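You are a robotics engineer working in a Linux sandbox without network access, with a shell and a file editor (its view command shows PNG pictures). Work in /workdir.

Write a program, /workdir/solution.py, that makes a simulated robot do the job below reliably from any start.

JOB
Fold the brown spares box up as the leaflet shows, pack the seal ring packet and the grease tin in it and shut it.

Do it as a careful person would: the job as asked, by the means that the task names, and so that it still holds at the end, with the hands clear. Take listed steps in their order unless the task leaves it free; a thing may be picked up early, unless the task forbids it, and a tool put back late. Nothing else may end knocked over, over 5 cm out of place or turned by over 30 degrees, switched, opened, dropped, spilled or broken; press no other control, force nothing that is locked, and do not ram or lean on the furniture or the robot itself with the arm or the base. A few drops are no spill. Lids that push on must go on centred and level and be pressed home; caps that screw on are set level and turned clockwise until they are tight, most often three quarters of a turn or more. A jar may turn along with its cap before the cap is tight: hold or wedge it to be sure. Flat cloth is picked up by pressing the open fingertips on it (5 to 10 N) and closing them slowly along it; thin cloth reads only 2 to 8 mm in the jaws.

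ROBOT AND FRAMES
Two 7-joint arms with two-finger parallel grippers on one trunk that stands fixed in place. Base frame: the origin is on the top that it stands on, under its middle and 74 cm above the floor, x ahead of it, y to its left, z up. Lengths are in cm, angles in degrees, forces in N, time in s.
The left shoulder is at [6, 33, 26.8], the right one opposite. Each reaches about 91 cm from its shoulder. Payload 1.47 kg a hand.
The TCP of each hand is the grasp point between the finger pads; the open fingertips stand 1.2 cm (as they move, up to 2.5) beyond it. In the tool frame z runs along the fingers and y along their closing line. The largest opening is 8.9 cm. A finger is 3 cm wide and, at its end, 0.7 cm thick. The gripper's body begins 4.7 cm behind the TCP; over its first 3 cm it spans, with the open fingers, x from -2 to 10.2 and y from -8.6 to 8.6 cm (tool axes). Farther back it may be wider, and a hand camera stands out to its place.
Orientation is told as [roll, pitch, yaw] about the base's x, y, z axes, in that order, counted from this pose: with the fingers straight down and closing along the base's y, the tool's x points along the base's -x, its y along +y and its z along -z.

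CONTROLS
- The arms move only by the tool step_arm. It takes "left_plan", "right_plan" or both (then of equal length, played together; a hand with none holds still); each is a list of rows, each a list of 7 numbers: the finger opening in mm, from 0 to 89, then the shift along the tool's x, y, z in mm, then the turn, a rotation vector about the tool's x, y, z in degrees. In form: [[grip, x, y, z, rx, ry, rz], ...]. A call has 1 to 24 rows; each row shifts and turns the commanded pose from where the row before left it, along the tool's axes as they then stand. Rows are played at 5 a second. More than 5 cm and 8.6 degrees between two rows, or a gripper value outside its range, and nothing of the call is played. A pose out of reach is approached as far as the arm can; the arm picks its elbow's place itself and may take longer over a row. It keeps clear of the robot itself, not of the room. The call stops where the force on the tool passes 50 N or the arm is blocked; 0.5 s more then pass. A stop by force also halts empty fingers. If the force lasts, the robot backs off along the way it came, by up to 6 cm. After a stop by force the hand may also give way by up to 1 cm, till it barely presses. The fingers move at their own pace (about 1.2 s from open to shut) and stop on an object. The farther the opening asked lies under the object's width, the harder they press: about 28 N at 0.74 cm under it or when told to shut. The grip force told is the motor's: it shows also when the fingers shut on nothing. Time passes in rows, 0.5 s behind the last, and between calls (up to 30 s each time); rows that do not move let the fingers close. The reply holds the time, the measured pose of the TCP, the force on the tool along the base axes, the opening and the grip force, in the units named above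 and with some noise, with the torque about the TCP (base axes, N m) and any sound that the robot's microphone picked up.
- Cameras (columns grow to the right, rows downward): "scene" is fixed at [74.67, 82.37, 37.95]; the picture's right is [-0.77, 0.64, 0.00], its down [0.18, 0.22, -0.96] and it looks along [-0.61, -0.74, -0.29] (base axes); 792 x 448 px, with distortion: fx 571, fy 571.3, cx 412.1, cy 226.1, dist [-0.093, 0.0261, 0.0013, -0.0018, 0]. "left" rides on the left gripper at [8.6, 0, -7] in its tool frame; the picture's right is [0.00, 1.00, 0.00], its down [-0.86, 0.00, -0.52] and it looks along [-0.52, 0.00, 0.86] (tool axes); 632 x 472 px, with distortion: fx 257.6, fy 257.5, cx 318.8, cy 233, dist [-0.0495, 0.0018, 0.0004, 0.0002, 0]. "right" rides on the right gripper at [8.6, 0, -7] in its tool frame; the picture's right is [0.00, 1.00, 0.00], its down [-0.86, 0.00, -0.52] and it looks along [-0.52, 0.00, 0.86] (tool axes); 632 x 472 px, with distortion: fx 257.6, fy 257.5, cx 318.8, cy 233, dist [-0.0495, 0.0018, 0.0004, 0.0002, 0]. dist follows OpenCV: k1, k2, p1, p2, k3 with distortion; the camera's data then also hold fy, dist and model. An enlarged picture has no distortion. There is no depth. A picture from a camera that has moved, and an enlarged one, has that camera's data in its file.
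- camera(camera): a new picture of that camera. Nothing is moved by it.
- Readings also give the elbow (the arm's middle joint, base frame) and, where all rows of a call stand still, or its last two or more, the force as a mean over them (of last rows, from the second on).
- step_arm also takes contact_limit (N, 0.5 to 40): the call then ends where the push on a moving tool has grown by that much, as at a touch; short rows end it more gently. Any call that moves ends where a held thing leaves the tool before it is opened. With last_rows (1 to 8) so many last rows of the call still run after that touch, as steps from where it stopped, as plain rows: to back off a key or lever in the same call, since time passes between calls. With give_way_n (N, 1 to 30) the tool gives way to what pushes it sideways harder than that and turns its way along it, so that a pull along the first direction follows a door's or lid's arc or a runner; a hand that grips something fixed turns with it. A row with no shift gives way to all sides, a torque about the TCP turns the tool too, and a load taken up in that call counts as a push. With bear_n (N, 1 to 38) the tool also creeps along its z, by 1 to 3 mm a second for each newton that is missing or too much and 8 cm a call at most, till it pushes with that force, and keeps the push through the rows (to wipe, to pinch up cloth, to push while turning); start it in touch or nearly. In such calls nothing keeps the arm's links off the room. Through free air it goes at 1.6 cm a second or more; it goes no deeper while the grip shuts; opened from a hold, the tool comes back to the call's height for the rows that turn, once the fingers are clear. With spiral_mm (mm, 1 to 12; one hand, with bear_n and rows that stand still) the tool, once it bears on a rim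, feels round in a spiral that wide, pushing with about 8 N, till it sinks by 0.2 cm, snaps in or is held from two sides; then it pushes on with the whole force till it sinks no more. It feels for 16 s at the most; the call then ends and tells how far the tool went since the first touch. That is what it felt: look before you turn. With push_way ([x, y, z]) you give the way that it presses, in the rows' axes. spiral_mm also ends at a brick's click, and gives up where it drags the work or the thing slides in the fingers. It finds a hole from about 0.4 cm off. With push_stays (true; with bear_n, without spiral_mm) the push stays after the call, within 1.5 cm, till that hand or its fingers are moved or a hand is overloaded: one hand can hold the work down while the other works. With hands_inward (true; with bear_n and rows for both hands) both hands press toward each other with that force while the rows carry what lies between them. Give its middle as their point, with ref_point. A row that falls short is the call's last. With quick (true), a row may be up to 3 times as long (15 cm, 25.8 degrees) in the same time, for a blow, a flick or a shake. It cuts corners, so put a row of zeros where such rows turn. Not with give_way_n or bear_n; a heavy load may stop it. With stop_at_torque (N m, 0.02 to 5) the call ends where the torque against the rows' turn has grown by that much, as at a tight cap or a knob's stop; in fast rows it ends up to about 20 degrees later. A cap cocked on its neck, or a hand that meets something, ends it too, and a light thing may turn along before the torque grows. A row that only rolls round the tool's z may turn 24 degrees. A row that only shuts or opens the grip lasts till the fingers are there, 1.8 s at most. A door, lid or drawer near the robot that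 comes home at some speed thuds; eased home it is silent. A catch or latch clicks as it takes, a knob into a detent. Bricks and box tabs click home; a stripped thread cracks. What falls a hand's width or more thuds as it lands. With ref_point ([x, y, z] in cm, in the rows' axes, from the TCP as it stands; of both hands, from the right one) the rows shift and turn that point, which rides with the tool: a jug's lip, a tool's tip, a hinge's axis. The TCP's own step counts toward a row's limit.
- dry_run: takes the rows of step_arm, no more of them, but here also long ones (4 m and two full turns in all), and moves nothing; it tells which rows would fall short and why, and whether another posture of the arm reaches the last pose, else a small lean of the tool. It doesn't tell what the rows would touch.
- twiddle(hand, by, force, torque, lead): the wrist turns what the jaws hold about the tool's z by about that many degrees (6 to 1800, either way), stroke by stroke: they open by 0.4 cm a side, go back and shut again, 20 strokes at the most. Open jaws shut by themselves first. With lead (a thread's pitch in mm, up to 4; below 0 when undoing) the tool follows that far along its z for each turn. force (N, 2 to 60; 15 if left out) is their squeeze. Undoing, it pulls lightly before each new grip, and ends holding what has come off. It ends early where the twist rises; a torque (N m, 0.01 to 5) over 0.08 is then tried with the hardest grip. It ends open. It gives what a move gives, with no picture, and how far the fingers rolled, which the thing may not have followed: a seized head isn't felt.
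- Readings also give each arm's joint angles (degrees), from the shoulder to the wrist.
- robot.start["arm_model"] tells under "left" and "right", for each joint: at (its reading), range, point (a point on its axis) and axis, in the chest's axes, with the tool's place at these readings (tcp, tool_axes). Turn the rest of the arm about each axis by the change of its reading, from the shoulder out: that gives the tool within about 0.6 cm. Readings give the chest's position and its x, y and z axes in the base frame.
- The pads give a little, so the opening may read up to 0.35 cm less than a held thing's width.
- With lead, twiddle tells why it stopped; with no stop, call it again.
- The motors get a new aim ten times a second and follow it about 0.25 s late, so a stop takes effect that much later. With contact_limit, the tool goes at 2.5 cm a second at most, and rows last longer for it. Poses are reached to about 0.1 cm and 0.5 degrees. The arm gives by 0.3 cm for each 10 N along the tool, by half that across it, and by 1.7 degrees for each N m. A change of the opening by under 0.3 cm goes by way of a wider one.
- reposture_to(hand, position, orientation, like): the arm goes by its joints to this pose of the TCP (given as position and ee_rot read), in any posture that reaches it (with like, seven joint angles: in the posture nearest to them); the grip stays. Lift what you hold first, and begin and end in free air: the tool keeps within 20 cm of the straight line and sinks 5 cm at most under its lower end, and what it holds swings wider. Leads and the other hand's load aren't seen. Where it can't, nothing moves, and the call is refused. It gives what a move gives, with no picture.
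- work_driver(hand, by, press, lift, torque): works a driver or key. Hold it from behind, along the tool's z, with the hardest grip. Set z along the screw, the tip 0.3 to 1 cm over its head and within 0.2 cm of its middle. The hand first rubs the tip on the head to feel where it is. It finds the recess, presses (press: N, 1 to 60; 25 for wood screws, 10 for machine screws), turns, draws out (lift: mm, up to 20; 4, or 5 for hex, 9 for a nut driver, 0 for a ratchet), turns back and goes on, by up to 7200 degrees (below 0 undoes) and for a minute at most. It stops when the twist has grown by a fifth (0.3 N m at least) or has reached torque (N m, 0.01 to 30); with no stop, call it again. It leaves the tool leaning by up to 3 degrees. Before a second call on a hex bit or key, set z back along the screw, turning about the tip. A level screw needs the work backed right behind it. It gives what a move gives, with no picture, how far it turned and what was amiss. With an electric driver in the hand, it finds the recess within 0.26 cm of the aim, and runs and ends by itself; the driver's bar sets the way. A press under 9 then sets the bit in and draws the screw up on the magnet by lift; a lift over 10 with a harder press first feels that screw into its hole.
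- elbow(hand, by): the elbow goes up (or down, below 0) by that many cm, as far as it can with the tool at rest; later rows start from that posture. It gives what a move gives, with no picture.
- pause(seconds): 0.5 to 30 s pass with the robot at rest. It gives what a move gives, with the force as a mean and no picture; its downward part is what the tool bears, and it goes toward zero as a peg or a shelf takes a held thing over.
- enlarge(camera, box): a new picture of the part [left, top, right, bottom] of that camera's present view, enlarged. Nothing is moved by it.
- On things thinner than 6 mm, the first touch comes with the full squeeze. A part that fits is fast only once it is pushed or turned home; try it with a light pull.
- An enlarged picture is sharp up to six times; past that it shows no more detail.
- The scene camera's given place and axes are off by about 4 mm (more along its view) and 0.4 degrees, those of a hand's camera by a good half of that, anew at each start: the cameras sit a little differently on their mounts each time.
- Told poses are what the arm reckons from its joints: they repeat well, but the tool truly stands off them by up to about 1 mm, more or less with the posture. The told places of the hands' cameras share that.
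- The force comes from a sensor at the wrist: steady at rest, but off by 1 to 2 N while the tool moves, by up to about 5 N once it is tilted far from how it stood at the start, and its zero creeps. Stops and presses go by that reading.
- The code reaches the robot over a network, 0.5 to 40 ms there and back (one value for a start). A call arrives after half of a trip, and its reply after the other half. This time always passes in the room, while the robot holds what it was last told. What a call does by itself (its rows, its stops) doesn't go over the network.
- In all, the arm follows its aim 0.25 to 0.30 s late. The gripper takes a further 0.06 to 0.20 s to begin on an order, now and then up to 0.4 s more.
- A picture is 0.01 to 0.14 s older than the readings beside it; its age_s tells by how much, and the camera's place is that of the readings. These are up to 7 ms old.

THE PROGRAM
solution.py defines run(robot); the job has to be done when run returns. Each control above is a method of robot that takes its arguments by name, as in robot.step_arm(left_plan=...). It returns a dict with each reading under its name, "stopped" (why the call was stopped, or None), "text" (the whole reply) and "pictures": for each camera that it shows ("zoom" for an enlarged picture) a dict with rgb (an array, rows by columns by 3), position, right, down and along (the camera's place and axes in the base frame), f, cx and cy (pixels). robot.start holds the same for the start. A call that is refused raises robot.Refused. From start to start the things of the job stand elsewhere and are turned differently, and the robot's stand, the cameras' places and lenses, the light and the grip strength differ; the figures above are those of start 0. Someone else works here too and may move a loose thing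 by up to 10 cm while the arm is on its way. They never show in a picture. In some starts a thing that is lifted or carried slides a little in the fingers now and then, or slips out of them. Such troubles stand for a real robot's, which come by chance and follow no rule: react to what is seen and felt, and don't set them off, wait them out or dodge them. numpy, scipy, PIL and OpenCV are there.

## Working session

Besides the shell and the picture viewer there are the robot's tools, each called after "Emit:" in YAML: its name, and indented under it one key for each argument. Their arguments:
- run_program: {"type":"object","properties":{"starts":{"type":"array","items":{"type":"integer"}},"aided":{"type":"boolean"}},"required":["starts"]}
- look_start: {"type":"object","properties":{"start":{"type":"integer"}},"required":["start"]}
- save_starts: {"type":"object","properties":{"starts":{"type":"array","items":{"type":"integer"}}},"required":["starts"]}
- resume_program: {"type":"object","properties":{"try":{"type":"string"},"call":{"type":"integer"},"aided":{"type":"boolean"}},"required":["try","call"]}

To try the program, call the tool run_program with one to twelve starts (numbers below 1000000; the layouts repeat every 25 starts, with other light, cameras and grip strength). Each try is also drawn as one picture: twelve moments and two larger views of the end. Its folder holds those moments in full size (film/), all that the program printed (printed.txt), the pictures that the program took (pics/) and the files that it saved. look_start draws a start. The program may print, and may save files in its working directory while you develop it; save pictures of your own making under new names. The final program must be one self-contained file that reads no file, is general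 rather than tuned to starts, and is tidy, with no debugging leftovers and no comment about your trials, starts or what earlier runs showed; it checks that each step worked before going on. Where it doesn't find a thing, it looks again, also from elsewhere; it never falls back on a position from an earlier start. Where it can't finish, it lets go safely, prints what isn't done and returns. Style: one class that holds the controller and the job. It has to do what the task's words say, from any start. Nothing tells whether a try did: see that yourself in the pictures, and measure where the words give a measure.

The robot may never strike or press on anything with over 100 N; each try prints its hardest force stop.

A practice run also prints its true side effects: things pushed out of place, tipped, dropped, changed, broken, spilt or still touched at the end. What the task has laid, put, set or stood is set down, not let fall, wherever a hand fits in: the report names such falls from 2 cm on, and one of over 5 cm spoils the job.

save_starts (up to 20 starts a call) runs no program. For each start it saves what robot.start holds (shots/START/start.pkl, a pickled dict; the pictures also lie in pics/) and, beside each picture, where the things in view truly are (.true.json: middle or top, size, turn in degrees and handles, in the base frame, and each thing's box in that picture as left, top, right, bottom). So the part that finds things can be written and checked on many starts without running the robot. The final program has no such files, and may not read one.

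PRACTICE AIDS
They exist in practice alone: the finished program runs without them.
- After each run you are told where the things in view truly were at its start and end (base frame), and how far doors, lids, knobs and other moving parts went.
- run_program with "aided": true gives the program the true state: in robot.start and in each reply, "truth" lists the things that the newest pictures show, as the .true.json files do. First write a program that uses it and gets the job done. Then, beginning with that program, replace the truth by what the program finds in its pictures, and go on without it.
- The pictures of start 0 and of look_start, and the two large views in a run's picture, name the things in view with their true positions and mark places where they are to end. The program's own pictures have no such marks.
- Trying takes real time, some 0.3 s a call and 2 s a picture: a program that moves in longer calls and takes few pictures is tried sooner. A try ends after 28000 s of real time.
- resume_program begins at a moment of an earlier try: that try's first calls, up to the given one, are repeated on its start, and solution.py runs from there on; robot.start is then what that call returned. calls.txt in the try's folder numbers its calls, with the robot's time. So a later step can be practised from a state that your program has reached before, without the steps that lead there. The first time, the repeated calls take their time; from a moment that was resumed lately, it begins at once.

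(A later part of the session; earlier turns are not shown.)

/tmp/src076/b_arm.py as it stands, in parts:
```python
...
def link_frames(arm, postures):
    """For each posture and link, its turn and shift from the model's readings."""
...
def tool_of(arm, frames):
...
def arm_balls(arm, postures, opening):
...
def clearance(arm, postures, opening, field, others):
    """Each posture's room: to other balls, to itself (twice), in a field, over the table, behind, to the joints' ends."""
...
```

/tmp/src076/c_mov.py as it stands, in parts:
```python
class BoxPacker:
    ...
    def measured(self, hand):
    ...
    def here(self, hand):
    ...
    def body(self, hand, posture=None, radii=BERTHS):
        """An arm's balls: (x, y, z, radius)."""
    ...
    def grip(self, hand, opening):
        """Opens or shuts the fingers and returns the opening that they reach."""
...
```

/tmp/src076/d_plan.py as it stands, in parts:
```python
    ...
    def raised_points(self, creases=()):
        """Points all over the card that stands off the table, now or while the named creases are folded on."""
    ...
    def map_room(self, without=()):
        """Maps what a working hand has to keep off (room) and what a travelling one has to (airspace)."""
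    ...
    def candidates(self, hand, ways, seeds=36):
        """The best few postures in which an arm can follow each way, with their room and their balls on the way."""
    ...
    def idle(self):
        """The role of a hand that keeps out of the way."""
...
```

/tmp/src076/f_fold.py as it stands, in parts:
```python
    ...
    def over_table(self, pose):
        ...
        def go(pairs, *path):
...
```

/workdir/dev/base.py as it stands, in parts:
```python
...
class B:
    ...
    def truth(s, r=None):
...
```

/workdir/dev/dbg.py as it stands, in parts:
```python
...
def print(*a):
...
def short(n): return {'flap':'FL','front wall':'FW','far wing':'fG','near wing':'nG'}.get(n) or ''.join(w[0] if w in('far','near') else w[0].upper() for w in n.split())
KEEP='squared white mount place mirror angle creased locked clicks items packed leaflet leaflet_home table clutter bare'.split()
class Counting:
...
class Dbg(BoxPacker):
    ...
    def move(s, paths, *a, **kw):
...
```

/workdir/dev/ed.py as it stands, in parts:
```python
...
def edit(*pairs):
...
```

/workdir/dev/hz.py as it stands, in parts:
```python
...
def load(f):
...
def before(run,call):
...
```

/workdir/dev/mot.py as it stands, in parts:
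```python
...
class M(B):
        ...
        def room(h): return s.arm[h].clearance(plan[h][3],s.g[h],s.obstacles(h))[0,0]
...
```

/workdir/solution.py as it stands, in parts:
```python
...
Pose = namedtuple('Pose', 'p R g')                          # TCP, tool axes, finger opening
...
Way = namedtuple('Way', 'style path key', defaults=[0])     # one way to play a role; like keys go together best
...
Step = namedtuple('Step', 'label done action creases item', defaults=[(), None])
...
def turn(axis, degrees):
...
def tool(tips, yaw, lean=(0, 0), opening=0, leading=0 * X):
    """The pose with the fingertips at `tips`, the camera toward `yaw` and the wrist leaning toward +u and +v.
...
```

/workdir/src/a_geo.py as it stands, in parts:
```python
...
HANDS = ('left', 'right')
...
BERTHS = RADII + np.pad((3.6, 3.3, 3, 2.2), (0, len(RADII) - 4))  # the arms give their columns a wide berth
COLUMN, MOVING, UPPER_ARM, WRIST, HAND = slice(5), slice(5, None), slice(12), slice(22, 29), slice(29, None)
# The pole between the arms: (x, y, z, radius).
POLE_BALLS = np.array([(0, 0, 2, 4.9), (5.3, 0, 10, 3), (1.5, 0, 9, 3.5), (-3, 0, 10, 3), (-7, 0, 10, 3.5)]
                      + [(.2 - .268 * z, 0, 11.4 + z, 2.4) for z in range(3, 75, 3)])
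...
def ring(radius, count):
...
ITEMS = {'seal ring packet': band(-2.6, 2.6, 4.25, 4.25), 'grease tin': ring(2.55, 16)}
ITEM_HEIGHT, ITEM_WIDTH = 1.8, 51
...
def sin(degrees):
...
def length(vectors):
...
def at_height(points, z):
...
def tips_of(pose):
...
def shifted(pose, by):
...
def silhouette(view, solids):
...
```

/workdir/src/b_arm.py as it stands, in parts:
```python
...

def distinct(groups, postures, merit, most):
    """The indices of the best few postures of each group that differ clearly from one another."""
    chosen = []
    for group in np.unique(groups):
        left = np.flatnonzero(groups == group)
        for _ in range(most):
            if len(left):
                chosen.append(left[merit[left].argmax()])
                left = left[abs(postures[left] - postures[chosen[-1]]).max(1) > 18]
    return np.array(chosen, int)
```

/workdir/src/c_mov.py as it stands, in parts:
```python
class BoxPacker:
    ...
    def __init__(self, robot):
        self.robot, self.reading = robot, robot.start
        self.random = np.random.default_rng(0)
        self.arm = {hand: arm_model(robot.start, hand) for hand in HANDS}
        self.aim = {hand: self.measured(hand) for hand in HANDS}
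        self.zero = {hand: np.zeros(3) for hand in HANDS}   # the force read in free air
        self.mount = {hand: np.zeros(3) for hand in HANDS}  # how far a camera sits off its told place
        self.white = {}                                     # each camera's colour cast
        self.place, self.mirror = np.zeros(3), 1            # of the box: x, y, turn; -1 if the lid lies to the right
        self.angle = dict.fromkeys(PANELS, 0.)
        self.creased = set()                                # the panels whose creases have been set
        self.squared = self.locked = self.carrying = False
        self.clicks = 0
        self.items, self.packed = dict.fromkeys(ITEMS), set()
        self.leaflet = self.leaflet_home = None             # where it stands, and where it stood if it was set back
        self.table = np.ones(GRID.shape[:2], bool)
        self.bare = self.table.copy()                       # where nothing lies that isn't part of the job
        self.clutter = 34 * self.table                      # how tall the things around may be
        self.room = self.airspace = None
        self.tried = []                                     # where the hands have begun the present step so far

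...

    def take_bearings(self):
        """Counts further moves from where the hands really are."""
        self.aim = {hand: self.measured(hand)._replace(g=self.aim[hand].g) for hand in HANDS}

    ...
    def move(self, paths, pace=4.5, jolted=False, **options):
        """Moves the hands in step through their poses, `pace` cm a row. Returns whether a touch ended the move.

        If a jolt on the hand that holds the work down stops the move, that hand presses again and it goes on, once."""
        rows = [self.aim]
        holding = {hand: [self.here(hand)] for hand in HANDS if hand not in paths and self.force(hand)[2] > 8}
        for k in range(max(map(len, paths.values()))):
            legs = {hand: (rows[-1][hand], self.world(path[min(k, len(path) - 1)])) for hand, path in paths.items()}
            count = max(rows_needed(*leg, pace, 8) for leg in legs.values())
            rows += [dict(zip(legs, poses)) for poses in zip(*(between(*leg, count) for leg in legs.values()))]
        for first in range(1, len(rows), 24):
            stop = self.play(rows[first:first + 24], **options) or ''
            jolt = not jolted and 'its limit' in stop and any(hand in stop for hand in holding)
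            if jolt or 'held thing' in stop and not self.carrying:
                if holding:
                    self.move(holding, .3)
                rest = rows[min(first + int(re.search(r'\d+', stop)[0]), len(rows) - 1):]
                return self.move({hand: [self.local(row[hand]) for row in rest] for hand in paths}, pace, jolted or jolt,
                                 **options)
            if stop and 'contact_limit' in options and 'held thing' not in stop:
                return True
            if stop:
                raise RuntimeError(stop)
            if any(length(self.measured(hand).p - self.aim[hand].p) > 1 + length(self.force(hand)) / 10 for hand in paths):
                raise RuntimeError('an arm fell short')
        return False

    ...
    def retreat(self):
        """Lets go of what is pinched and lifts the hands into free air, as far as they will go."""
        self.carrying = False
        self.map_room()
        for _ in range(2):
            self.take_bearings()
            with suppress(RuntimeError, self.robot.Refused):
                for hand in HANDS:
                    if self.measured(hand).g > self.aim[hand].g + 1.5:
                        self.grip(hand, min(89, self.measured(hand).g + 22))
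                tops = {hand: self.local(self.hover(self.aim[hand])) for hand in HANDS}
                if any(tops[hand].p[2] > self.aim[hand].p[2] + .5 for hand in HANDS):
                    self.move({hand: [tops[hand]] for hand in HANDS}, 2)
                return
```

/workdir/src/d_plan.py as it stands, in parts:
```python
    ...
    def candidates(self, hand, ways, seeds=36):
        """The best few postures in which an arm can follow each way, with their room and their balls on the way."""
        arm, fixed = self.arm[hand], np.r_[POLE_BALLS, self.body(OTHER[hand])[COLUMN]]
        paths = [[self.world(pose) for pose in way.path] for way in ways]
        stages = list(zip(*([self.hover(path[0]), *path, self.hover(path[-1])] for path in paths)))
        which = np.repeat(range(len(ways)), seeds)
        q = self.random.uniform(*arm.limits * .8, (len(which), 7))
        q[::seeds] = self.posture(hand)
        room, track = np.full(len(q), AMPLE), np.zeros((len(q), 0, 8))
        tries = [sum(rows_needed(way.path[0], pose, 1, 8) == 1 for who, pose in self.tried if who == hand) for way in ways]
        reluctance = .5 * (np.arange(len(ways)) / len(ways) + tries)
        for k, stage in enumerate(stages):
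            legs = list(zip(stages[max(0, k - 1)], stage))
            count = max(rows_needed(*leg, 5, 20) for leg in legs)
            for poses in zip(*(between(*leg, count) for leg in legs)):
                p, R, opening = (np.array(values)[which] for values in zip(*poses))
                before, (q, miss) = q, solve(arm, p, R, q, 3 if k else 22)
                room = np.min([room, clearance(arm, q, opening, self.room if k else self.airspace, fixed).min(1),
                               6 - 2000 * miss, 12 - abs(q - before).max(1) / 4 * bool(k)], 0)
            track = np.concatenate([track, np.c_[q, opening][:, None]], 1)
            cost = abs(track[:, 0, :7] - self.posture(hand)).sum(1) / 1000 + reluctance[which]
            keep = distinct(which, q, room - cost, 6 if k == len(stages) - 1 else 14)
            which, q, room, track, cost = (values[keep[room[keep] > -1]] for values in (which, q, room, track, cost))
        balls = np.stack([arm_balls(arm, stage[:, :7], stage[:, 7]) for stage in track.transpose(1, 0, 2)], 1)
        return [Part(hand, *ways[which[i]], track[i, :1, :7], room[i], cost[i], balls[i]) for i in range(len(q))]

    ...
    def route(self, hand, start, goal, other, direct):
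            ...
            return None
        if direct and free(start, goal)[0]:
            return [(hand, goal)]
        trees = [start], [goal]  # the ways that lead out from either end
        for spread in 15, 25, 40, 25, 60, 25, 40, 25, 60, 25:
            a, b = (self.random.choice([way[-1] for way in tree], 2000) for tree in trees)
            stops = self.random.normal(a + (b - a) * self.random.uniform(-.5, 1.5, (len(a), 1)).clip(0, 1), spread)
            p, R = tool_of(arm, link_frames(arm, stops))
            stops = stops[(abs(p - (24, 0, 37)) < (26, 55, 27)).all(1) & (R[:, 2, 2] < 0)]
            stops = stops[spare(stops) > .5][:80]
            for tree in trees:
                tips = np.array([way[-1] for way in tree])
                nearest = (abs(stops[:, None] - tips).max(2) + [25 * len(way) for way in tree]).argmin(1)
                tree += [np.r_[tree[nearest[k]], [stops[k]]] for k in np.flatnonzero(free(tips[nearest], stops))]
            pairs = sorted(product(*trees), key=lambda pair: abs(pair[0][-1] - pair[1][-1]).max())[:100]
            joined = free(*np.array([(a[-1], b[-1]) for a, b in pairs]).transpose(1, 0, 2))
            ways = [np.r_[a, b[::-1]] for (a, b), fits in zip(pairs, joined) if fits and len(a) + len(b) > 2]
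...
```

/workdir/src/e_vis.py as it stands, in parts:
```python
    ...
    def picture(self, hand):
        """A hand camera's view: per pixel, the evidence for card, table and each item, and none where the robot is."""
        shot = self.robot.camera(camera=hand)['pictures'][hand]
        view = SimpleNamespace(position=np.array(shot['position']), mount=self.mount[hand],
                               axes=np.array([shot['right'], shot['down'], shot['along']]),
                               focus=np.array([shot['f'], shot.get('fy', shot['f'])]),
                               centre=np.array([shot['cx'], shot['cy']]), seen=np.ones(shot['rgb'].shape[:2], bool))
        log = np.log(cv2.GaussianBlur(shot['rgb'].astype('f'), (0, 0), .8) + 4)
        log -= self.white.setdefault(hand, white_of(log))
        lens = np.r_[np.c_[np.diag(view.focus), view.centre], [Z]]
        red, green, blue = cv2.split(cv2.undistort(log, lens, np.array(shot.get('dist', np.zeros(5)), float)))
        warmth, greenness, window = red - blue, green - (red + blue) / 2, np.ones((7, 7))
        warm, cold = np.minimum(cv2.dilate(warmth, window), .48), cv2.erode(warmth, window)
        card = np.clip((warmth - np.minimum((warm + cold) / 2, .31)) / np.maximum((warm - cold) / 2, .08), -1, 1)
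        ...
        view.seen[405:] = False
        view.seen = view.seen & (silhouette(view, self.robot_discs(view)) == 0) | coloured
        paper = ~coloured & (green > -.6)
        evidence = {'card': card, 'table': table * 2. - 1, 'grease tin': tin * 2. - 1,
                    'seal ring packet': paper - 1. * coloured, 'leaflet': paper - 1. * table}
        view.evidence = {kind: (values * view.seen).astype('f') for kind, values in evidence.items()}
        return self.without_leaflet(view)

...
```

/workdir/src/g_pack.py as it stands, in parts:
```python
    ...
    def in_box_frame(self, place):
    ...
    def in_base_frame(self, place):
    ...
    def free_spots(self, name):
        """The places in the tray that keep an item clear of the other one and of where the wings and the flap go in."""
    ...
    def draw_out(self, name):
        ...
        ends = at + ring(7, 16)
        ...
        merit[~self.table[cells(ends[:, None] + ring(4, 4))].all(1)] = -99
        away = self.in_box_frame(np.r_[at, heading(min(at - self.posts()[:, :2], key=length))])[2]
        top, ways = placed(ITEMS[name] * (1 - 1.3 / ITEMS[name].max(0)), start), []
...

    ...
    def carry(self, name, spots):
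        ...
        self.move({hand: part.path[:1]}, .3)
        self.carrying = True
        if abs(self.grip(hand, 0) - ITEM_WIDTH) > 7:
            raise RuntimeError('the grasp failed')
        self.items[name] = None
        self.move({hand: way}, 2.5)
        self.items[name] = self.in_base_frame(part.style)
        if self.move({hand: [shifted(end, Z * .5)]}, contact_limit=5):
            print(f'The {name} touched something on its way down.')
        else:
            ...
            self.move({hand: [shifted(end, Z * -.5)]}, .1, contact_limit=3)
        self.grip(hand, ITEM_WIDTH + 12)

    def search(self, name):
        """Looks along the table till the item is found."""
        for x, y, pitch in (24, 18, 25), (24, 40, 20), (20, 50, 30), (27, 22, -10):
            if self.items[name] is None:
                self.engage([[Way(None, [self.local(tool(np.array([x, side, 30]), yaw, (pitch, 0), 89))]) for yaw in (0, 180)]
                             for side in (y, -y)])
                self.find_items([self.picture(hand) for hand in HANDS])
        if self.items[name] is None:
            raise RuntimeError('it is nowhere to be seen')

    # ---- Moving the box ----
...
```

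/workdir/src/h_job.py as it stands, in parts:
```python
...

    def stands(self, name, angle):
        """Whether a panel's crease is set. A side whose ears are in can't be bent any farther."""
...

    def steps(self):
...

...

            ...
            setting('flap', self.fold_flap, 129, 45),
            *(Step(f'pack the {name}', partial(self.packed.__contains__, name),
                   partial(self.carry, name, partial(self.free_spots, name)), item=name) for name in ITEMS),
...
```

View /tmp/a.png

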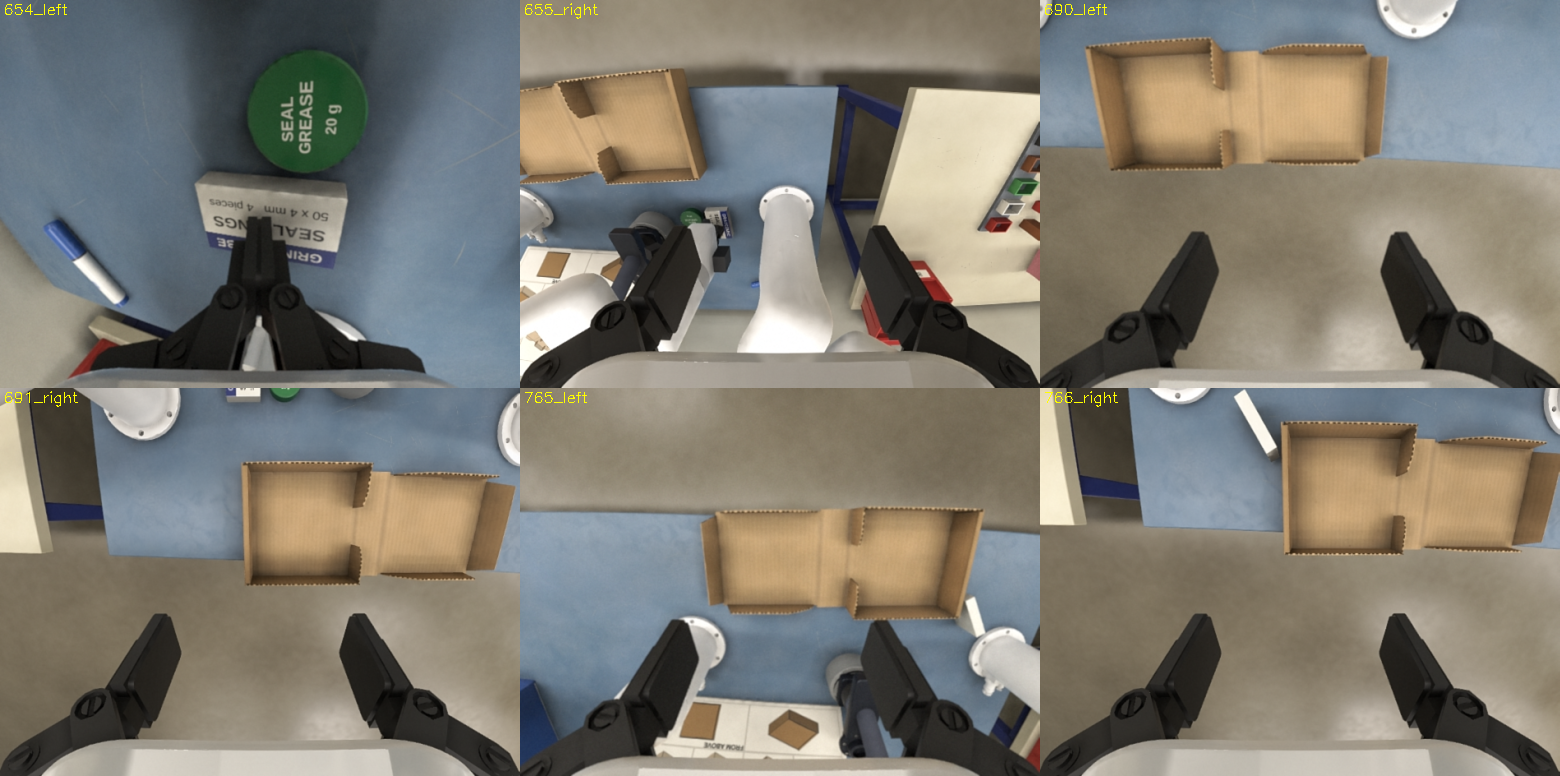

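```bash
cd /workdir && sed -n 200,308p src/a_geo.py
```

```text
def astride_front(style, outside, z, opening, tilt=0):
    """Open fingers astride the front wall, the outer one so far outside it and at that height; style: (yaw, lean)."""
    tips = (0, -9.8 - outside, z) + opening / 20 * (cos(tilt) * Y + sin(tilt) * Z)
    return standing(tool(tips, style[0], (style[1], -tilt), opening))


def between(a, b, count):
    twist = Rotation.from_matrix(a.R.T @ b.R).as_rotvec(degrees=True)
    return [Pose(a.p + (b.p - a.p) * k, a.R @ turn(twist, k), b.g) for k in np.arange(1, count + 1) / count]


def rows_needed(a, b, shift, degrees):
    angle = np.degrees(np.arccos(np.clip(((a.R * b.R).sum() - 1) / 2, -1, 1)))
    return int(np.ceil(max(1, length(b.p - a.p) / shift, angle / degrees)))


def hand_balls(opening):
    return HAND_BALLS[:, :3] + np.multiply.outer(opening, HAND_BALLS[:, 4] / 10)[..., None] * Y


def gap(a, radii_a, b, radii_b):
    """The least distance between two sets of balls."""
    square = (a * a).sum(-1)[..., :, None] + (b * b).sum(-1)[..., None, :] - 2 * a @ np.swapaxes(b, -1, -2)
    return (np.sqrt(np.maximum(square, 0)) - radii_a[:, None] - radii_b).min((-1, -2))


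def cells(points):
    index = np.clip(np.round((points[..., :2] - CORNER) / CELL).astype(int), 0, np.array(GRID.shape[:2]) - 1)
    return index[..., 0], index[..., 1]


def drawn(shape, outlines):
    """A mask of the convex hulls of outlines, which are given as (column, row)."""
    mask = np.zeros(shape, np.uint8)
    for outline in outlines:
        cv2.fillConvexPoly(mask, cv2.convexHull(np.round(outline * 16).astype(np.int32, order='C')), 1, shift=4)
    return mask


def covered(outlines):
    """The map cells under outlines."""
    return drawn(GRID.shape[:2], [((outline[:, :2] - CORNER) / CELL)[:, ::-1] for outline in outlines]) > 0


def rim_of(points):
    """Of points that cover a shape, the two outermost in each strip across it."""
    strips = [points[np.floor(points[:, 1] / 2) == k, :2] for k in np.unique(np.floor(points[:, 1] / 2))]
    return np.concatenate([strip[[strip[:, 0].argmin(), strip[:, 0].argmax()]] for strip in strips])


def distance_to(occupied):
    return ndimage.distance_transform_edt(~occupied) * CELL


def white_of(log):
    """A hand camera's colour cast, from its gripper's white body and the blue table, in a picture's logarithm."""
    white = np.median(log[-6:, 250:380], axis=(0, 1))
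    red, green, blue = cv2.split(log - white)
    table = (red - blue)[(abs(red - blue + .35) < .18) & (green > -1.2)]
    return white + (X - Z) * (.35 * (np.median(table) + .33) if table.size > .05 * red.size else 0)


def project(view, points):
    local = (points - view.position) @ view.axes.T - view.mount
    return local[..., :2] / np.maximum(local[..., 2:], 1) * view.focus + view.centre


def silhouette(view, solids):
    return drawn(view.seen.shape, [project(view, solid) for solid in solids])


def from_above(views, kind, z):
    """A map of where `kind` is (above 0) and is not (below 0) seen at the height z."""
    maps = [cv2.remap(view.evidence[kind], project(view, at_height(GRID, z)).astype('f'), None, cv2.INTER_LINEAR)
            for view in views]
    return np.clip(sum(maps), -1, 1)


def support(views, kind, solids):
    """How many more pixels speak for than against `kind` being where the solids are."""
    masks = [silhouette(view, solids) for view in views]
    return sum(cv2.mean(view.evidence[kind], mask)[0] * cv2.countNonZero(mask) for view, mask in zip(views, masks))


def best_match(evidence, outlines, surround, turns):
    """The share of agreeing cells, and the place, where a map best shows the outlines with nothing in their surround."""
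    half, best = int(length(np.concatenate(outlines + surround)).max() / CELL) + 1, (-1, None)
    for angle in turns:
        inner, outer = (drawn((2 * half + 1,) * 2, [placed(o, (0, 0, angle))[:, ::-1] / CELL + half for o in shapes])
                        for shapes in (outlines, outlines + surround))
        score = cv2.filter2D(evidence.astype('f'), -1, (2. * inner - outer) / outer.sum(), borderType=cv2.BORDER_CONSTANT)
        if score.max() > best[0]:
            best = score.max(), np.r_[GRID.reshape(-1, 2)[score.argmax()], angle]
    return best


def climb(score, values, steps, halvings):
    """Raises score(values) by ever smaller steps along one value at a time."""
    best = score(values)
    for scale in .5 ** np.arange(halvings + 1):
        before = None
        while before != best:
            before = best
            for step, sign in product(np.diag(steps), (scale, -scale)):
                while (tried := score(values + step * sign)) > best:
                    best, values = tried, values + step * sign
    return values
```

```bash
cd /workdir && cat > /tmp/q2.py <<'E'
exec(open('dev/hz.py').read())
import re
for f in sorted(glob.glob('runs/077*/log.txt')):
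    run=f.split('/')[1]; b=before(run,100)
    for l in open(f):
        m=re.match(r'\s+DEV (\d+) (\w+) \[(.*?)\] \[(.*?)\] \[(.*?)\]',l)
        if m:
            Q=np.array([list(map(float,m[i].split())) for i in (3,4,5)]); arm=b.arm[m[2]]
            if abs(Q[1,1])<4: continue
            path=np.linspace(Q[0],Q[1],22); p=tool_of(arm,link_frames(arm,path))[0]; sh=np.linspace(0,1,22)[:,None]
            c=clearance(arm,path,89,np.full((48,220,320),99.),POLE_BALLS); c2=clearance(arm,Q[2:],89,np.full((48,220,320),99.),POLE_BALLS)[0]
            B=arm_balls(arm,Q,89); s=1 if m[2]=='left' else -1
            print(run[9:],'%3s'%m[1],'elb',(B[1,13]*(1,s,1)).round().astype(int),(B[2,13]*(1,s,1)).round().astype(int),'wr',(B[1,24]*(1,s,1)).round().astype(int),'tcp',(p[-1]*(1,s,1)).round().astype(int),'clr',c[-1,1:3].round(),c[:,1:3].min(0).round(),c2[1:3].round(),'off %.0f sink %.0f'%(length(p-p[0]*(1-sh)-p[-1]*sh).max(),p[[0,-1],2].min()-p[:,2].min()))
E
python3 /tmp/q2.py | sed -e 's/  */ /g'
```

```text
80 9 elb [-4 23 53] [ 5 30 56] wr [22 2 62] tcp [46 -9 62] clr [15. 39.] [15. 15.] [23. 43.] off 12 sink 1
80 228 elb [14 60 37] [ 8 58 43] wr [33 37 55] tcp [33 17 38] clr [23. 21.] [17. 21.] [22. 20.] off 4 sink 0
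80 514 elb [-17 43 42] [ 3 54 47] wr [ 2 22 62] tcp [28 19 61] clr [22. 26.] [21. 26.] [25. 26.] off 13 sink 0
80 745 elb [13 60 37] [-2 56 43] wr [20 35 60] tcp [32 20 42] clr [23. 22.] [18. 21.] [21. 21.] off 6 sink 0
83 17 elb [ 3 60 38] [-15 40 47] wr [18 33 57] tcp [19 8 52] clr [15. 21.] [10. 14.] [14. 20.] off 16 sink 0
83 383 elb [-5 58 39] [-18 36 44] wr [14 35 58] tcp [21 10 55] clr [14. 22.] [13. 22.] [14. 21.] off 16 sink 0
83 602 elb [26 55 26] [-8 51 45] wr [26 40 58] tcp [27 32 33] clr [17. 9.] [17. 8.] [17. 9.] off 3 sink 0
83 608 elb [34 24 23] [ 8 4 34] wr [35 29 58] tcp [27 32 33] clr [16. 5.] [15. 5.] [12. 2.] off 17 sink 0
83 638 elb [31 39 42] [10 49 51] wr [21 20 70] tcp [13 -2 59] clr [26. 28.] [22. 21.] [23. 32.] off 10 sink 2
83 642 elb [ 1 61 36] [-6 56 41] wr [22 45 59] tcp [27 32 37] clr [15. 6.] [13. 4.] [16. 8.] off 1 sink 0
83 682 elb [29 51 29] [-15 31 48] wr [ 8 73 45] tcp [21 51 42] clr [20. 11.] [15. 4.] [20. 20.] off 14 sink 0
86 52 elb [12 62 25] [-2 60 36] wr [27 50 54] tcp [25 41 30] clr [17. 10.] [17. 10.] [17. 10.] off 7 sink 0
86 69 elb [ 7 63 28] [ 0 61 35] wr [25 49 55] tcp [25 40 30] clr [17. 9.] [17. 9.] [17. 9.] off 8 sink 0
86 102 elb [13 62 25] [-4 58 39] wr [28 49 54] tcp [26 40 30] clr [18. 10.] [12. 10.] [18. 10.] off 7 sink 0
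86 132 elb [ 5 60 40] [ 0 57 43] wr [24 35 55] tcp [43 23 42] clr [21. 25.] [21. 25.] [20. 25.] off 4 sink 0
86 158 elb [17 60 31] [10 61 35] wr [24 39 58] tcp [27 32 33] clr [17. 14.] [10. 8.] [17. 14.] off 6 sink 0
86 770 elb [16 41 53] [11 36 56] wr [36 13 57] tcp [ 42 -12 62] clr [29. 44.] [24. 25.] [28. 43.] off 13 sink 1
88 10 elb [-4 23 53] [ 5 31 56] wr [22 2 62] tcp [46 -9 62] clr [15. 39.] [15. 15.] [23. 43.] off 12 sink 1
88 474 elb [-3 55 44] [ 8 56 45] wr [13 25 54] tcp [29 5 55] clr [ 9. 27.] [ 9. 11.] [16. 27.] off 14 sink 0
90 192 elb [26 16 42] [14 41 54] wr [31 17 76] tcp [16 30 61] clr [28. 22.] [17. 8.] [25. 15.] off 14 sink 0
90 193 elb [32 47 26] [28 52 32] wr [30 25 53] tcp [23 15 30] clr [13. 5.] [13. 5.] [12. 4.] off 7 sink 0
90 263 elb [23 53 40] [17 52 47] wr [33 22 52] tcp [29 -4 51] clr [12. 27.] [12. 10.] [11. 28.] off 8 sink 0
90 647 elb [21 59 29] [-8 51 45] wr [25 40 58] tcp [27 32 33] clr [17. 9.] [13. 8.] [17. 9.] off 2 sink 0
90 650 elb [32 46 30] [-17 42 44] wr [23 36 63] tcp [27 35 37] clr [15. 5.] [15. 5.] [16. 9.] off 9 sink 0
93 233 elb [18 60 30] [ 5 61 37] wr [24 39 58] tcp [27 32 33] clr [12. 4.] [10. 4.] [13. 6.] off 1 sink 0
93 734 elb [18 60 30] [10 61 35] wr [24 39 58] tcp [27 32 33] clr [17. 14.] [11. 6.] [17. 14.] off 2 sink 0
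93 768 elb [18 16 48] [21 22 50] wr [ 8 15 82] tcp [ 5 20 56] clr [25. 15.] [23. 13.] [25. 14.] off 14 sink 0
95 57 elb [24 52 41] [15 53 46] wr [17 19 49] tcp [ 2 -3 46] clr [ 9. 24.] [ 9. 24.] [ 9. 24.] off 2 sink 0
95 124 elb [23 58 28] [-4 57 41] wr [24 44 60] tcp [25 27 40] clr [20. 15.] [12. 5.] [21. 15.] off 3 sink 0
95 127 elb [24 56 28] [-8 51 45] wr [25 40 58] tcp [27 32 33] clr [17. 9.] [15. 4.] [17. 9.] off 4 sink 0
95 283 elb [-15 31 48] [-9 40 51] wr [16 16 57] tcp [40 8 60] clr [19. 30.] [19. 21.] [23. 33.] off 8 sink 0
95 541 elb [16 61 31] [ 6 61 37] wr [24 39 58] tcp [27 32 33] clr [13. 3.] [13. 3.] [12. 2.] off 2 sink 0
95 545 elb [25 56 28] [ 1 60 39] wr [24 43 60] tcp [22 30 38] clr [16. 6.] [12. 2.] [13. 3.] off 2 sink 0
95 548 elb [29 51 25] [ 1 6 38] wr [28 40 58] tcp [27 32 33] clr [14. 3.] [14. 3.] [12. 2.] off 3 sink 0
95 610 elb [13 61 35] [ 6 59 41] wr [28 37 56] tcp [26 16 42] clr [15. 12.] [12. 5.] [14. 13.] off 2 sink 0
99 84 elb [14 56 44] [ 1 47 53] wr [31 32 63] tcp [29 9 50] clr [24. 26.] [16. 26.] [22. 26.] off 15 sink 0
99 104 elb [12 53 48] [ 4 48 52] wr [28 24 60] tcp [30 -1 53] clr [21. 32.] [21. 32.] [20. 32.] off 13 sink 0
99 129 elb [ 3 61 35] [20 48 48] wr [ 3 35 58] tcp [ 5 12 45] clr [16. 13.] [15. 13.] [18. 13.] off 15 sink 0
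99 227 elb [21 55 40] [-7 43 51] wr [11 25 55] tcp [12 -1 51] clr [16. 25.] [16. 25.] [20. 23.] off 17 sink 0
99 262 elb [19 60 30] [10 61 35] wr [24 39 58] tcp [27 32 33] clr [17. 13.] [11. 3.] [17. 14.] off 3 sink 0
99 305 elb [-15 45 44] [ 1 43 54] wr [ 9 25 59] tcp [34 21 58] clr [20. 28.] [6. 9.] [21. 27.] off 14 sink 0
99 314 elb [-1 60 37] [-15 38 47] wr [19 38 57] tcp [25 13 58] clr [15. 26.] [14. 20.] [15. 26.] off 15 sink 0
99 361 elb [35 28 33] [26 24 47] wr [40 58 49] tcp [27 37 44] clr [15. 9.] [15. 9.] [13. 6.] off 13 sink 0
99 392 elb [ 0 55 45] [ 6 47 53] wr [ 9 25 59] tcp [12 0 53] clr [15. 26.] [ 9. 19.] [21. 26.] off 16 sink 0
99 397 elb [13 55 45] [ 1 32 56] wr [27 26 59] tcp [44 7 56] clr [25. 34.] [22. 32.] [24. 30.] off 14 sink 0
99 870 elb [14 5 31] [ 5 5 36] wr [27 24 58] tcp [27 32 33] clr [13. 6.] [13. 6.] [12. 6.] off 1 sink 0
```

```bash
cd /workdir && cat > /tmp/q2.py <<'E'
exec(open('dev/hz.py').read())
d=[]
for f in glob.glob('runs/077*/s*.st'):
    b=load(f)
    for h in HANDS: B=b.body(h); d.append((b.reading[h+'_elbow'][2]-b.reading[h+'_position'][2], B[13,2]-B[-1,2]))
d=np.array(d); print(len(d), d[d[:,0].argsort()[:25]].T)
E
python3 /tmp/q2.py; grep -n "def off_card" -B12 -A8 src/f_fold.py
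```

```text
482 [[-3.9 -3.1 -2.7 -2.6 -2.1  0.1  1.9  2.   2.2  2.7  2.7  3.1  3.4  3.5  3.7  3.7  3.8  3.9  3.9  4.7  5.2  5.2  5.6  5.8  5.9]
 [-3.6 -2.9 -2.4 -2.3 -1.9  0.4  2.2  2.3  2.5  2.9  3.   3.3  3.6  3.8  3.9  4.   4.1  4.1  4.1  5.1  5.4  5.6  5.8  6.   6.2]]
2-    # Each action first yields the ways in which its two roles can be played. It is resumed with the parts chosen, once
3-    # the hands stand just above their first poses.
4-
5-    def holders(self, middle, *creases):
6-        """The role of pressing the box down near a point of its middle line, while these creases are folded."""
7-        spots = ((0, 3, 0, 10), (0, 5, 0, 10), (0, 0, 0, 0), (0, 3, 15, 10), (2, 3, 25, 0), (0, 0, 15, 10), (0, 3, 0, 20),
8-                 (1, 5, 20, 22), (-2, 4, -10, 10))
9-        poses = [standing(tool(np.array([u, middle + e * v, CARD]), yaw, (lean_u, e * lean_v)))
10-                 for u, v, lean_u, lean_v in spots for e in (1, -1) for yaw in (e * 90, 0 if u >= 0 else 180)]
11-        ways = [Way(None, [pose]) for pose in poses if self.over_table(pose)]
12-        return self.off_card(ways, 1, creases) if creases else ways
13-
14:    def off_card(self, ways, count, creases=()):
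15-        """The ways in whose first `count` poses the hand keeps off the raised card."""
16-        card = self.raised_points(creases)
17-        return [way for way in ways
18-                if all(gap(hand_balls(pose.g) @ pose.R.T + pose.p, RADII[HAND], card, 0) > .4 for pose in way.path[:count])]
19-
20-    def over_table(self, pose):
21-        return self.table[cells(tips_of(self.world(pose))[:2] + ring(2, 4))].all()
22-
```

```bash
cd /workdir && cp -r src /tmp/src077 && cat > /tmp/e.py <<'E'
exec(open('dev/ed.py').read())
edit('''def distinct(groups,''','''def elbow_up(arm, postures):
    """Whether the elbow stands above the fingertips. Sent into any other posture, the arm may pick one of its own."""
    heights = arm_balls(arm, postures, 89)[..., 2]
    return heights[:, ELBOW] > heights[:, -1] + 1.5


def distinct(groups,''',
"COLUMN, MOVING, UPPER_ARM, WRIST, HAND = slice(5), slice(5, None), slice(12), slice(22, 29), slice(29, None)",
"COLUMN, MOVING, UPPER_ARM, ELBOW, WRIST, HAND = slice(5), slice(5, None), slice(12), 13, slice(22, 29), slice(29, None)",
"""            track = np.concatenate([track, np.c_[q, opening][:, None]], 1)
""","""            track = np.concatenate([track, np.c_[q, opening][:, None]], 1)
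            room[~elbow_up(arm, track[:, 0, :7])] = -9
""",
"(R[:, 2, 2] < 0)]","(R[:, 2, 2] < 0) & elbow_up(arm, stops)]",
"""        paper = ~coloured & (green > -.6)
""","""        paper = ~coloured & (green > -.6)
        steep = silhouette(view, [at_height(view.position[:2] + ring(1.4 * view.position[2], 24), 0)]) > 0
""" if 0 else """        paper = ~coloured & (green > -.6)
        rays = at_height((np.indices(paper.shape[::-1]).T - view.centre) / view.focus, 1) @ view.axes
        steep = rays[..., 2] < -sin(33) * length(rays)  # seen at a slant, thin things look as broad as the packet
""",
"'seal ring packet': paper - 1. * coloured","'seal ring packet': (paper - 1. * coloured) * steep",
"""        self.items, self.packed = dict.fromkeys(ITEMS), set()
""","""        self.items, self.packed = dict.fromkeys(ITEMS), set()
        self.slipped = set()                                # the items that were lifted and not set down
""",
"""        if abs(self.grip(hand, 0) - ITEM_WIDTH) > 7:
            raise RuntimeError('the grasp failed')
        self.items[name] = None
""","""        if abs(self.grip(hand, 0) - ITEM_WIDTH) > 7:
            self.lay_flat(hand)
            raise RuntimeError('the grasp failed')
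        self.items[name] = None
        self.packed.discard(name)
        self.slipped.add(name)
""",
"""        self.grip(hand, ITEM_WIDTH + 12)
""",'''        self.grip(hand, ITEM_WIDTH + 12)
        self.slipped.discard(name)

    def lay_flat(self, hand):
        """If the fingers have shut on an item that stands on edge, tips it over toward where there is room."""
        if abs(self.measured(hand).g - 10 * ITEM_HEIGHT) < 5:
            self.grip(hand, 30)
            top = shifted(self.here(hand), Z * (3.5 - tips_of(self.here(hand))[2]))
            end = max((shifted(top, top.R[:, 1] * way) for way in (6, -6)),
                      key=lambda pose: (self.over_table(pose), length(self.raised_points() - tips_of(pose)).min()))
            self.move({hand: [top, end]}, contact_limit=6)
''',
"partial(self.packed.__contains__, name)","partial(self.stowed, name)",
"""    def stands(self, name, angle):""","""    def stowed(self, name):
        return name in self.packed - self.slipped

    def stands(self, name, angle):""",
"""        away = self.in_box_frame(np.r_[at, heading""","""        if name in self.packed:
            ends, merit = np.array([self.in_base_frame(spot)[:2] for spot in self.free_spots(name)]), 0
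            merit = -length(ends - at)
        away = self.in_box_frame(np.r_[at, heading""".replace("ends, merit = ","ends = ").replace("]), 0\n","])\n"))
E
python3 /tmp/e.py; cat > /tmp/q2.py <<'E'
exec(open('dev/hz.py').read())
for run,n in ('077_start90',647),('077_start95',541):
    b=before(run,n); b.map_room()
    for h in HANDS:
        for p in sorted(b.candidates(h,b.idle()),key=lambda p:p.cost-p.room)[:3]: print(h,p.posture,round(p.room,1),b.body(h,p.posture)[13])
E
python3 /tmp/q2.py; cat dev/it.py; grep -n "def draw_out" -A22 src/g_pack.py
```

```text
left [[  4.1 -53.4  -0.7 140.6  -0.6  92.8  93.6]] 3.0 [-14.3  34.5  48.4   7. ]
left [[-17.7 -55.   11.2 140.4   9.1  94.1 -10.6]] 3.0 [-13.7  25.7  47.8   7. ]
left [[-15.4 -54.7   9.9 140.4   8.1  93.8  81. ]] 3.0 [-13.9  26.6  47.9   7. ]
right [[  41.3  -59.1  -20.   139.7  -17.2   97.5 -151.6]] 3.0 [ -9.8 -49.2  46.    7. ]
right [[ -3.4 -53.6   3.4 140.6   2.8  92.9  -1.3]] 3.0 [-14.3 -31.5  48.4   7. ]
right [[-41.6 -60.9  22.5 139.4  19.8  99.1 -27. ]] 3.0 [-10.  -16.1  45.2   7. ]
left [[-25.7 -56.5  15.2 140.1  12.7  95.3 -15.9]] 3.0 [-12.8  22.4  47.2   7. ]
left [[-44.4 -61.9  23.5 139.2  21.  100.  -29. ]] 3.0 [-9.3 15.  44.8  7. ]
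left [[-25.2 -56.4  15.  140.1  12.5  95.2  74.4]] 3.0 [-12.9  22.6  47.2   7. ]
right [[ 17.3 -54.2  -8.  140.5  -6.5  93.4  12.2]] 3.0 [-13.5 -39.8  48.1   7. ]
right [[-51.2 -64.6  26.  138.7  23.9 102.4 146.1]] 3.0 [ -7.5 -12.6  43.6   7. ]
right [[ -3.1 -53.5   3.3 140.6   2.6  92.9  -1.1]] 3.0 [-14.3 -31.6  48.4   7. ]
import sys; sys.path.insert(0,'/workdir/dev')
from vw import *
# item finding on stored views
res={n:[] for n in ITEMS}; bad=[]
for r in sys.argv[2:]:
    fs=sorted(glob.glob(f'{r}/v*.vw'),key=lambda f:int(re.findall(r'v(\d+)\.vw',f)[0]))[::int(sys.argv[1])]
    for f in fs:
        b,vs,V=views_of(f)
        for n in ITEMS:
            if n not in b.truth: continue
            c=np.array(b.truth[n]['centre']); p=b.find_item(vs,n)
            vis=any(v.seen[int(np.clip(q[1],0,471)),int(np.clip(q[0],0,631))] and 15<q[0]<617 and 15<q[1]<400 for v in vs for q in [project(v,c)])
            e=np.nan if p is None else length(p[:2]-c[:2]); res[n].append((vis,e))
            if e>.6 or vis and p is None: bad.append((f[5:],n[0],round(e,1)))
for n,a in res.items():
    a=np.array(a); e=a[:,1]; print(n,len(a),'visible',a[:,0].sum(),'found',(e>=0).sum(),'err',np.nanpercentile(e,[50,90,99]).round(2).tolist())
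print(*['%s:%s:%s'%x for x in bad])
34:    def draw_out(self, name):
35-        """Draws an item out into the open under the fingertips, since the open hand can't get round it where it lies."""
36-        at, start = self.items[name][:2], self.in_box_frame(self.items[name])
37-        ends = at + ring(7, 16)
38-        merit = (np.minimum(self.off_tall(), 14) + np.minimum(GRID[..., 0], 22) / 2
39-                 + 1.5 * np.minimum(self.leeway(name, self.swept(self.place)), 4))[cells(ends)]
40-        merit[~self.table[cells(ends[:, None] + ring(4, 4))].all(1)] = -99
41-        if name in self.packed:
42-            ends = np.array([self.in_base_frame(spot)[:2] for spot in self.free_spots(name)])
43-            merit = -length(ends - at)
44-        away = self.in_box_frame(np.r_[at, heading(min(at - self.posts()[:, :2], key=length))])[2]
45-        top, ways = placed(ITEMS[name] * (1 - 1.3 / ITEMS[name].max(0)), start), []
46-        for k in np.argsort(-merit)[:min(3, sum(merit > merit.max() - 2))]:
47-            pull = (self.in_box_frame(np.r_[ends[k], 0]) - start) * (1, 1, 0)
48-            for (facing, share), lean, yaw in product(((heading(pull), 0), (away, 1)), (15, 30, 42), (90, -90)):
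49-                outward = turn(Z, facing)[:2, 0]
50-                tips = np.r_[start[:2] + (top[(top @ outward).argmax()] - start[:2]) * share, ITEM_HEIGHT]
51-                pose = standing(tool(tips, facing + yaw, lean * outward))
52-                ways.append(Way(None, [pose, shifted(pose, pull)]))
53-        return self.draw(self.off_card(ways, 2), 6)
54-
55-    def draw(self, ways, newtons):
56-        """Presses the fingertips on something and draws it along."""
```

```bash
cd /workdir && grep -n "carrying" src/*.py dev/dbg.py | cut -c1-150; cat > /tmp/e.py <<'E'
exec(open('dev/ed.py').read())
edit("self.squared = self.locked = self.carrying = False","self.squared = self.locked = False",
"""        self.slipped = set()  ""","""        self.carrier = None                                 # the hand that has taken an item
        self.slipped = set()  """,
"if jolt or 'held thing' in stop and not self.carrying:","if jolt or 'held thing' in stop and (self.laden() or not self.carrier):",
'''    def take_bearings(self):''','''    def laden(self):
        """Whether a hand has an item by its width."""
        return self.carrier and abs(self.measured(self.carrier).g - ITEM_WIDTH) < 7

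    def take_bearings(self):''',
'''        """Lets go of what is pinched and lifts the hands into free air, as far as they will go."""
        self.carrying = False
''','''        """Sets down what is carried, lets go of what is pinched and lifts the hands into free air."""
        if self.laden():
            with suppress(RuntimeError, self.robot.Refused):
                pose = self.here(self.carrier)
                self.move({self.carrier: [shifted(pose, -Z * tips_of(pose))]}, contact_limit=3)
        self.carrier = None
''',
"""        self.carrying = True
        if abs(self.grip(hand, 0) - ITEM_WIDTH) > 7:
            self.lay_flat(hand)
            raise RuntimeError('the grasp failed')
        self.items[name] = None
""","""        if abs(self.grip(hand, 0) - ITEM_WIDTH) > 7:
            self.lay_flat(hand)
            raise RuntimeError('the grasp failed')
        self.carrier, self.items[name] = hand, None
""",
"""        self.grip(hand, ITEM_WIDTH + 12)
        self.slipped.discard(name)
""","""        self.carrier = None
        self.slipped.discard(name)
        self.grip(hand, ITEM_WIDTH + 12)
""")
E
python3 /tmp/e.py; sed -i "s/KEEP='squared /KEEP='slipped squared /" dev/dbg.py; python3 dev/it.py 3 runs/077_start{83,93,86,95,90} 2>&1 | tail -4 | cut -c1-900; bash dev/mk none runs/077_start83/s704.st
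```

```text
src/c_mov.py:16:        self.squared = self.locked = self.carrying = False
src/c_mov.py:91:            if jolt or 'held thing' in stop and not self.carrying:
src/c_mov.py:148:        self.carrying = False
src/g_pack.py:81:        self.carrying = True
seal ring packet 48 visible 42.0 found 38 err [0.2, 0.32, 0.39]
grease tin 48 visible 43.0 found 42 err [0.27, 0.39, 0.43]
077_start83/v37.vw:s:nan 077_start83/v731.vw:s:nan 077_start93/v856.vw:s:nan 077_start93/v856.vw:g:nan 077_start90/v758.vw:s:nan 077_start90/v758.vw:g:nan
```

Emit:
resume_program:
  try: "077_start83"
  call: 704
  aided: true

```text
start 83: the program ran to its end; ended at 1312 s after 54 calls; force stops 1, the hardest at 50 N; side effects: blue bench marker was pushed out of place; sb seals was dropped, not set down; seal ring packet was let fall 12 cm into its place; picture: runs/078_start83/film.png
truly, at the start (base frame, cm): brown spares box middle [17.2, 16.4, 0.2], turned 7.0 degrees; seal ring packet middle [10.9, -20.2, 0.9], turned -171.0 degrees; brown spares box inside top [17.1, 16.6, 0.3], turned 7.0 degrees; grease tin middle [3.7, -10.4, 0.9], turned 94.0 degrees; brown spares box right back ear middle [27.3, 30.0, 0.2], turned to 0.0 degrees (shut 90.0, open 0.0); brown spares box right side middle [28.9, 17.9, 0.2], turned to 0.0 degrees (shut 90.0, open 0.0); brown spares box right front ear middle [30.4, 5.7, 0.2], turned to -0.0 degrees (shut 90.0, open 0.0); brown spares box right lid wing middle [24.8, 42.0, 0.2], turned to 0.0 degrees (shut 90.0, open 0.0); brown spares box inner wall middle [19.5, -1.7, 0.2], turned to -0.0 degrees (shut 90.0, open 0.0); brown spares box wall top middle [19.1, 1.2, 0.2], turned to -0.0 degrees (shut 90.0, open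 0.0); brown spares box front wall middle [18.7, 4.2, 0.2], turned to -0.0 degrees (shut 90.0, open 0.0); brown spares box back wall middle [15.6, 28.6, 0.2], turned to -0.0 degrees (shut 90.0, open 0.0); brown spares box lid middle [14.1, 40.3, 0.2], turned to 0.0 degrees (shut 90.0, open 0.0)
truly, at the end (base frame, cm): brown spares box middle [29.3, -3.4, 0.2], turned 12.0 degrees; seal ring packet middle [23.9, -9.9, 4.3], turned 160.0 degrees; brown spares box inside top [29.3, -3.3, 0.3], turned 12.0 degrees; grease tin middle [3.7, -10.4, 0.9], turned 94.0 degrees; brown spares box inner wall middle [32.2, -17.9, 4.7], turned to 2.3 degrees (shut 90.0, open 0.0); brown spares box right front ear middle [37.5, -11.4, 3.1], turned to 88.6 degrees (shut 90.0, open 0.0); brown spares box right back ear middle [33.8, 7.1, 3.1], turned to 88.0 degrees (shut 90.0, open 0.0); brown spares box right lid wing middle [32.8, 22.2, 2.2], turned to 94.9 degrees (shut 90.0, open 0.0); brown spares box wall top middle [32.3, -18.0, 1.7], turned to 77.0 degrees (shut 90.0, open 0.0); brown spares box left front ear middle [24.7, -14.0, 3.2], turned to 87.0 degrees (shut 90.0, open 0.0); brown spares box front wall middle [31.7, -15.5, 0.8], turned to 13.1 degrees (shut 90.0, open 0.0); brown spares box right side middle [38.5, -1.6, 2.8], turned to 84.3 degrees (shut 90.0, open 0.0); brown spares box back wall middle [26.8, 8.6, 0.2], turned to 0.1 degrees (shut 90.0, open 0.0); brown spares box lid middle [24.5, 20.2, 0.2], turned to -0.1 degrees (shut 90.0, open 0.0); brown spares box left side middle [20.0, -5.3, 2.8], turned to 82.6 degrees (shut 90.0, open 0.0); brown spares box left back ear middle [21.0, 4.2, 3.2], turned to 92.6 degrees (shut 90.0, open 0.0)
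truly, parts that move: brown spares box right back ear turns from 90 (shut) to 0 (open) degrees: 0 at the start, -23.2 to 157.7 on the way, 88 at the end; brown spares box right side turns from 90 (shut) to 0 (open) degrees: 0 at the start, 0 to 144.7 on the way, 84.3 at the end; brown spares box right front ear turns from 90 (shut) to 0 (open) degrees: -0 at the start, -23.3 to 155.2 on the way, 88.6 at the end; brown spares box right lid wing turns from 90 (shut) to 0 (open) degrees: 0 at the start, 0 to 161 on the way, 94.9 at the end; brown spares box inner wall turns from 90 (shut) to 0 (open) degrees: -0 at the start, -0 to 12.6 on the way, 2.3 at the end; brown spares box wall top turns from 90 (shut) to 0 (open) degrees: -0 at the start, -0.1 to 140.9 on the way, 77 at the end; brown spares box front wall turns from 90 (shut) to 0 (open) degrees: -0 at the start, -0.3 to 90.8 on the way, 13.1 at the end; brown spares box back wall turns from 90 (shut) to 0 (open) degrees: -0 at the start, -1 to 0.1 on the way, 0.1 at the end
```

```bash
cd /workdir && tail -22 dev/dbg.py | cut -c1-200; cat dev/mk; cat > dev/x_edge.py <<'E'
def _steps(s):
    n='seal ring packet'; tilts=[78,70,84,74,66]
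    def stand():
        st=s.in_box_frame(s.items[n]); ways=[]; c=np.r_[st[:2],12.9]
        for yaw,sg in product((st[2],st[2]+180),(1,-1)):
            g=tool(np.r_[st[:2],.9],yaw,(0,0),51); up=shifted(g,Z*12); T=turn(g.R[:,0],sg*tilts[0])
            t=Pose(np.r_[s.in_box_frame(np.array([22,-52,0]))[:2],12.9]+T@(up.p-c),T@up.R,51)
            ways.append(Way(None,[g._replace(g=76),up,t,shifted(t,-Z*5.5)]))
        part,_=yield [ways,s.idle()]
        tilts.pop(0); s.count[s.label]=0; h=part.hand; s.move({h:part.path[:1]},.3); s.grip(h,0); s.move({h:[p._replace(g=0) for p in part.path[1:]]},2.5); s.grip(h,60)
        s.move({h:[shifted(s.here(h),-3*s.here(h).R[:,2]+Z)]}); s.items[n]=None; s.slipped.add(n)
    def standing_():
        s.up=getattr(s,'up',False) or s.robot.truth[n]['centre'][2]>2 or not tilts; print(s.robot.truth[n]['centre']); return s.up
    return [Step('drop',standing_,stand,item=n),Step('park',lambda:print(s.robot.truth[n]['centre']) or n not in s.slipped,partial(s.carry,n,lambda:[np.array([0,0,y]) for y in (0,90)]),item=n)]
Dbg.steps=_steps
E
bash dev/mk none "" dev/x_edge.py; tail -5 solution.py | cut -c1-100
```

```text
        r = BoxPacker.plan(s, *a); s.last_room = r[0]; return r
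    def better_place(s, step, room):
        t = time.time(); p = BoxPacker.better_place(s, step, room); print('  room %.1f -> ' % room, p, '%.1f %.0fs' % (s.last_room, time.time() - t)); return p
    def undisturbed(s, step, tol):
        n, p, b = s.robot.n + 2, s.place, s.items.get(step.item); s.fits = []; r = BoxPacker.undisturbed(s, step, tol); a = s.items.get(step.item)
        if not r: print('  disturbed', n, s.place - p, *([a if a is None else a - b] if step.item else []))
        return r
    def descend(s, parts, step):
        print('  room %.1f' % s.last_room, [(p.hand[0], p.style[0] if isinstance(p.style,tuple) and callable(p.style[-1]) else getattr(p.style,'args',p.style)) for p in parts]); r = BoxPacker.descend(
        return r
    def move(s, paths, *a, **kw):
        try: return BoxPacker.move(s, paths, *a, **kw)
        finally:
            if s.inside:
                A = s.true_angles(); ch = [n for n in A if abs(A[n] - s.seen.get(n, 0)) > 2]; s.seen.update({n: A[n] for n in ch})
                print('     .', s.robot.n, *[h[0] + str(s.force(h)) for h in HANDS if h in paths or length(s.force(h)) > 2], *['g%.1f' % s.measured(h).g for h in paths if s.measured(h).g > 1], ' '.joi
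def run(robot):
    b = Dbg(robot)
    try: b.run()
    except SystemExit: pass
    except Exception: print(traceback.format_exc()[-900:])
    print('END t%.0f real %.0f cpu %.0f'%(b.reading['t'],time.time()-b.t0,time.process_time()))
#!/bin/bash
# dev/mk [until-label | max attempts] [state-file] [extra.py]   |   dev/mk final
cd /workdir; cat src/*.py > solution.py
if [ "$1" != final ]; then echo "UNTIL='$1'; STATE='$( [ -n "$2" ] && cat $2)'" >> solution.py; cat dev/dbg.py $3 >> solution.py; fi
python3 -m py_compile solution.py
        s.move({h:[shifted(s.here(h),-3*s.here(h).R[:,2]+Z)]}); s.items[n]=None; s.slipped.add(n)
    def standing_():
        s.up=getattr(s,'up',False) or s.robot.truth[n]['centre'][2]>2 or not tilts; print(s.robot.tr
    return [Step('drop',standing_,stand,item=n),Step('park',lambda:print(s.robot.truth[n]['centre'])
Dbg.steps=_steps
```

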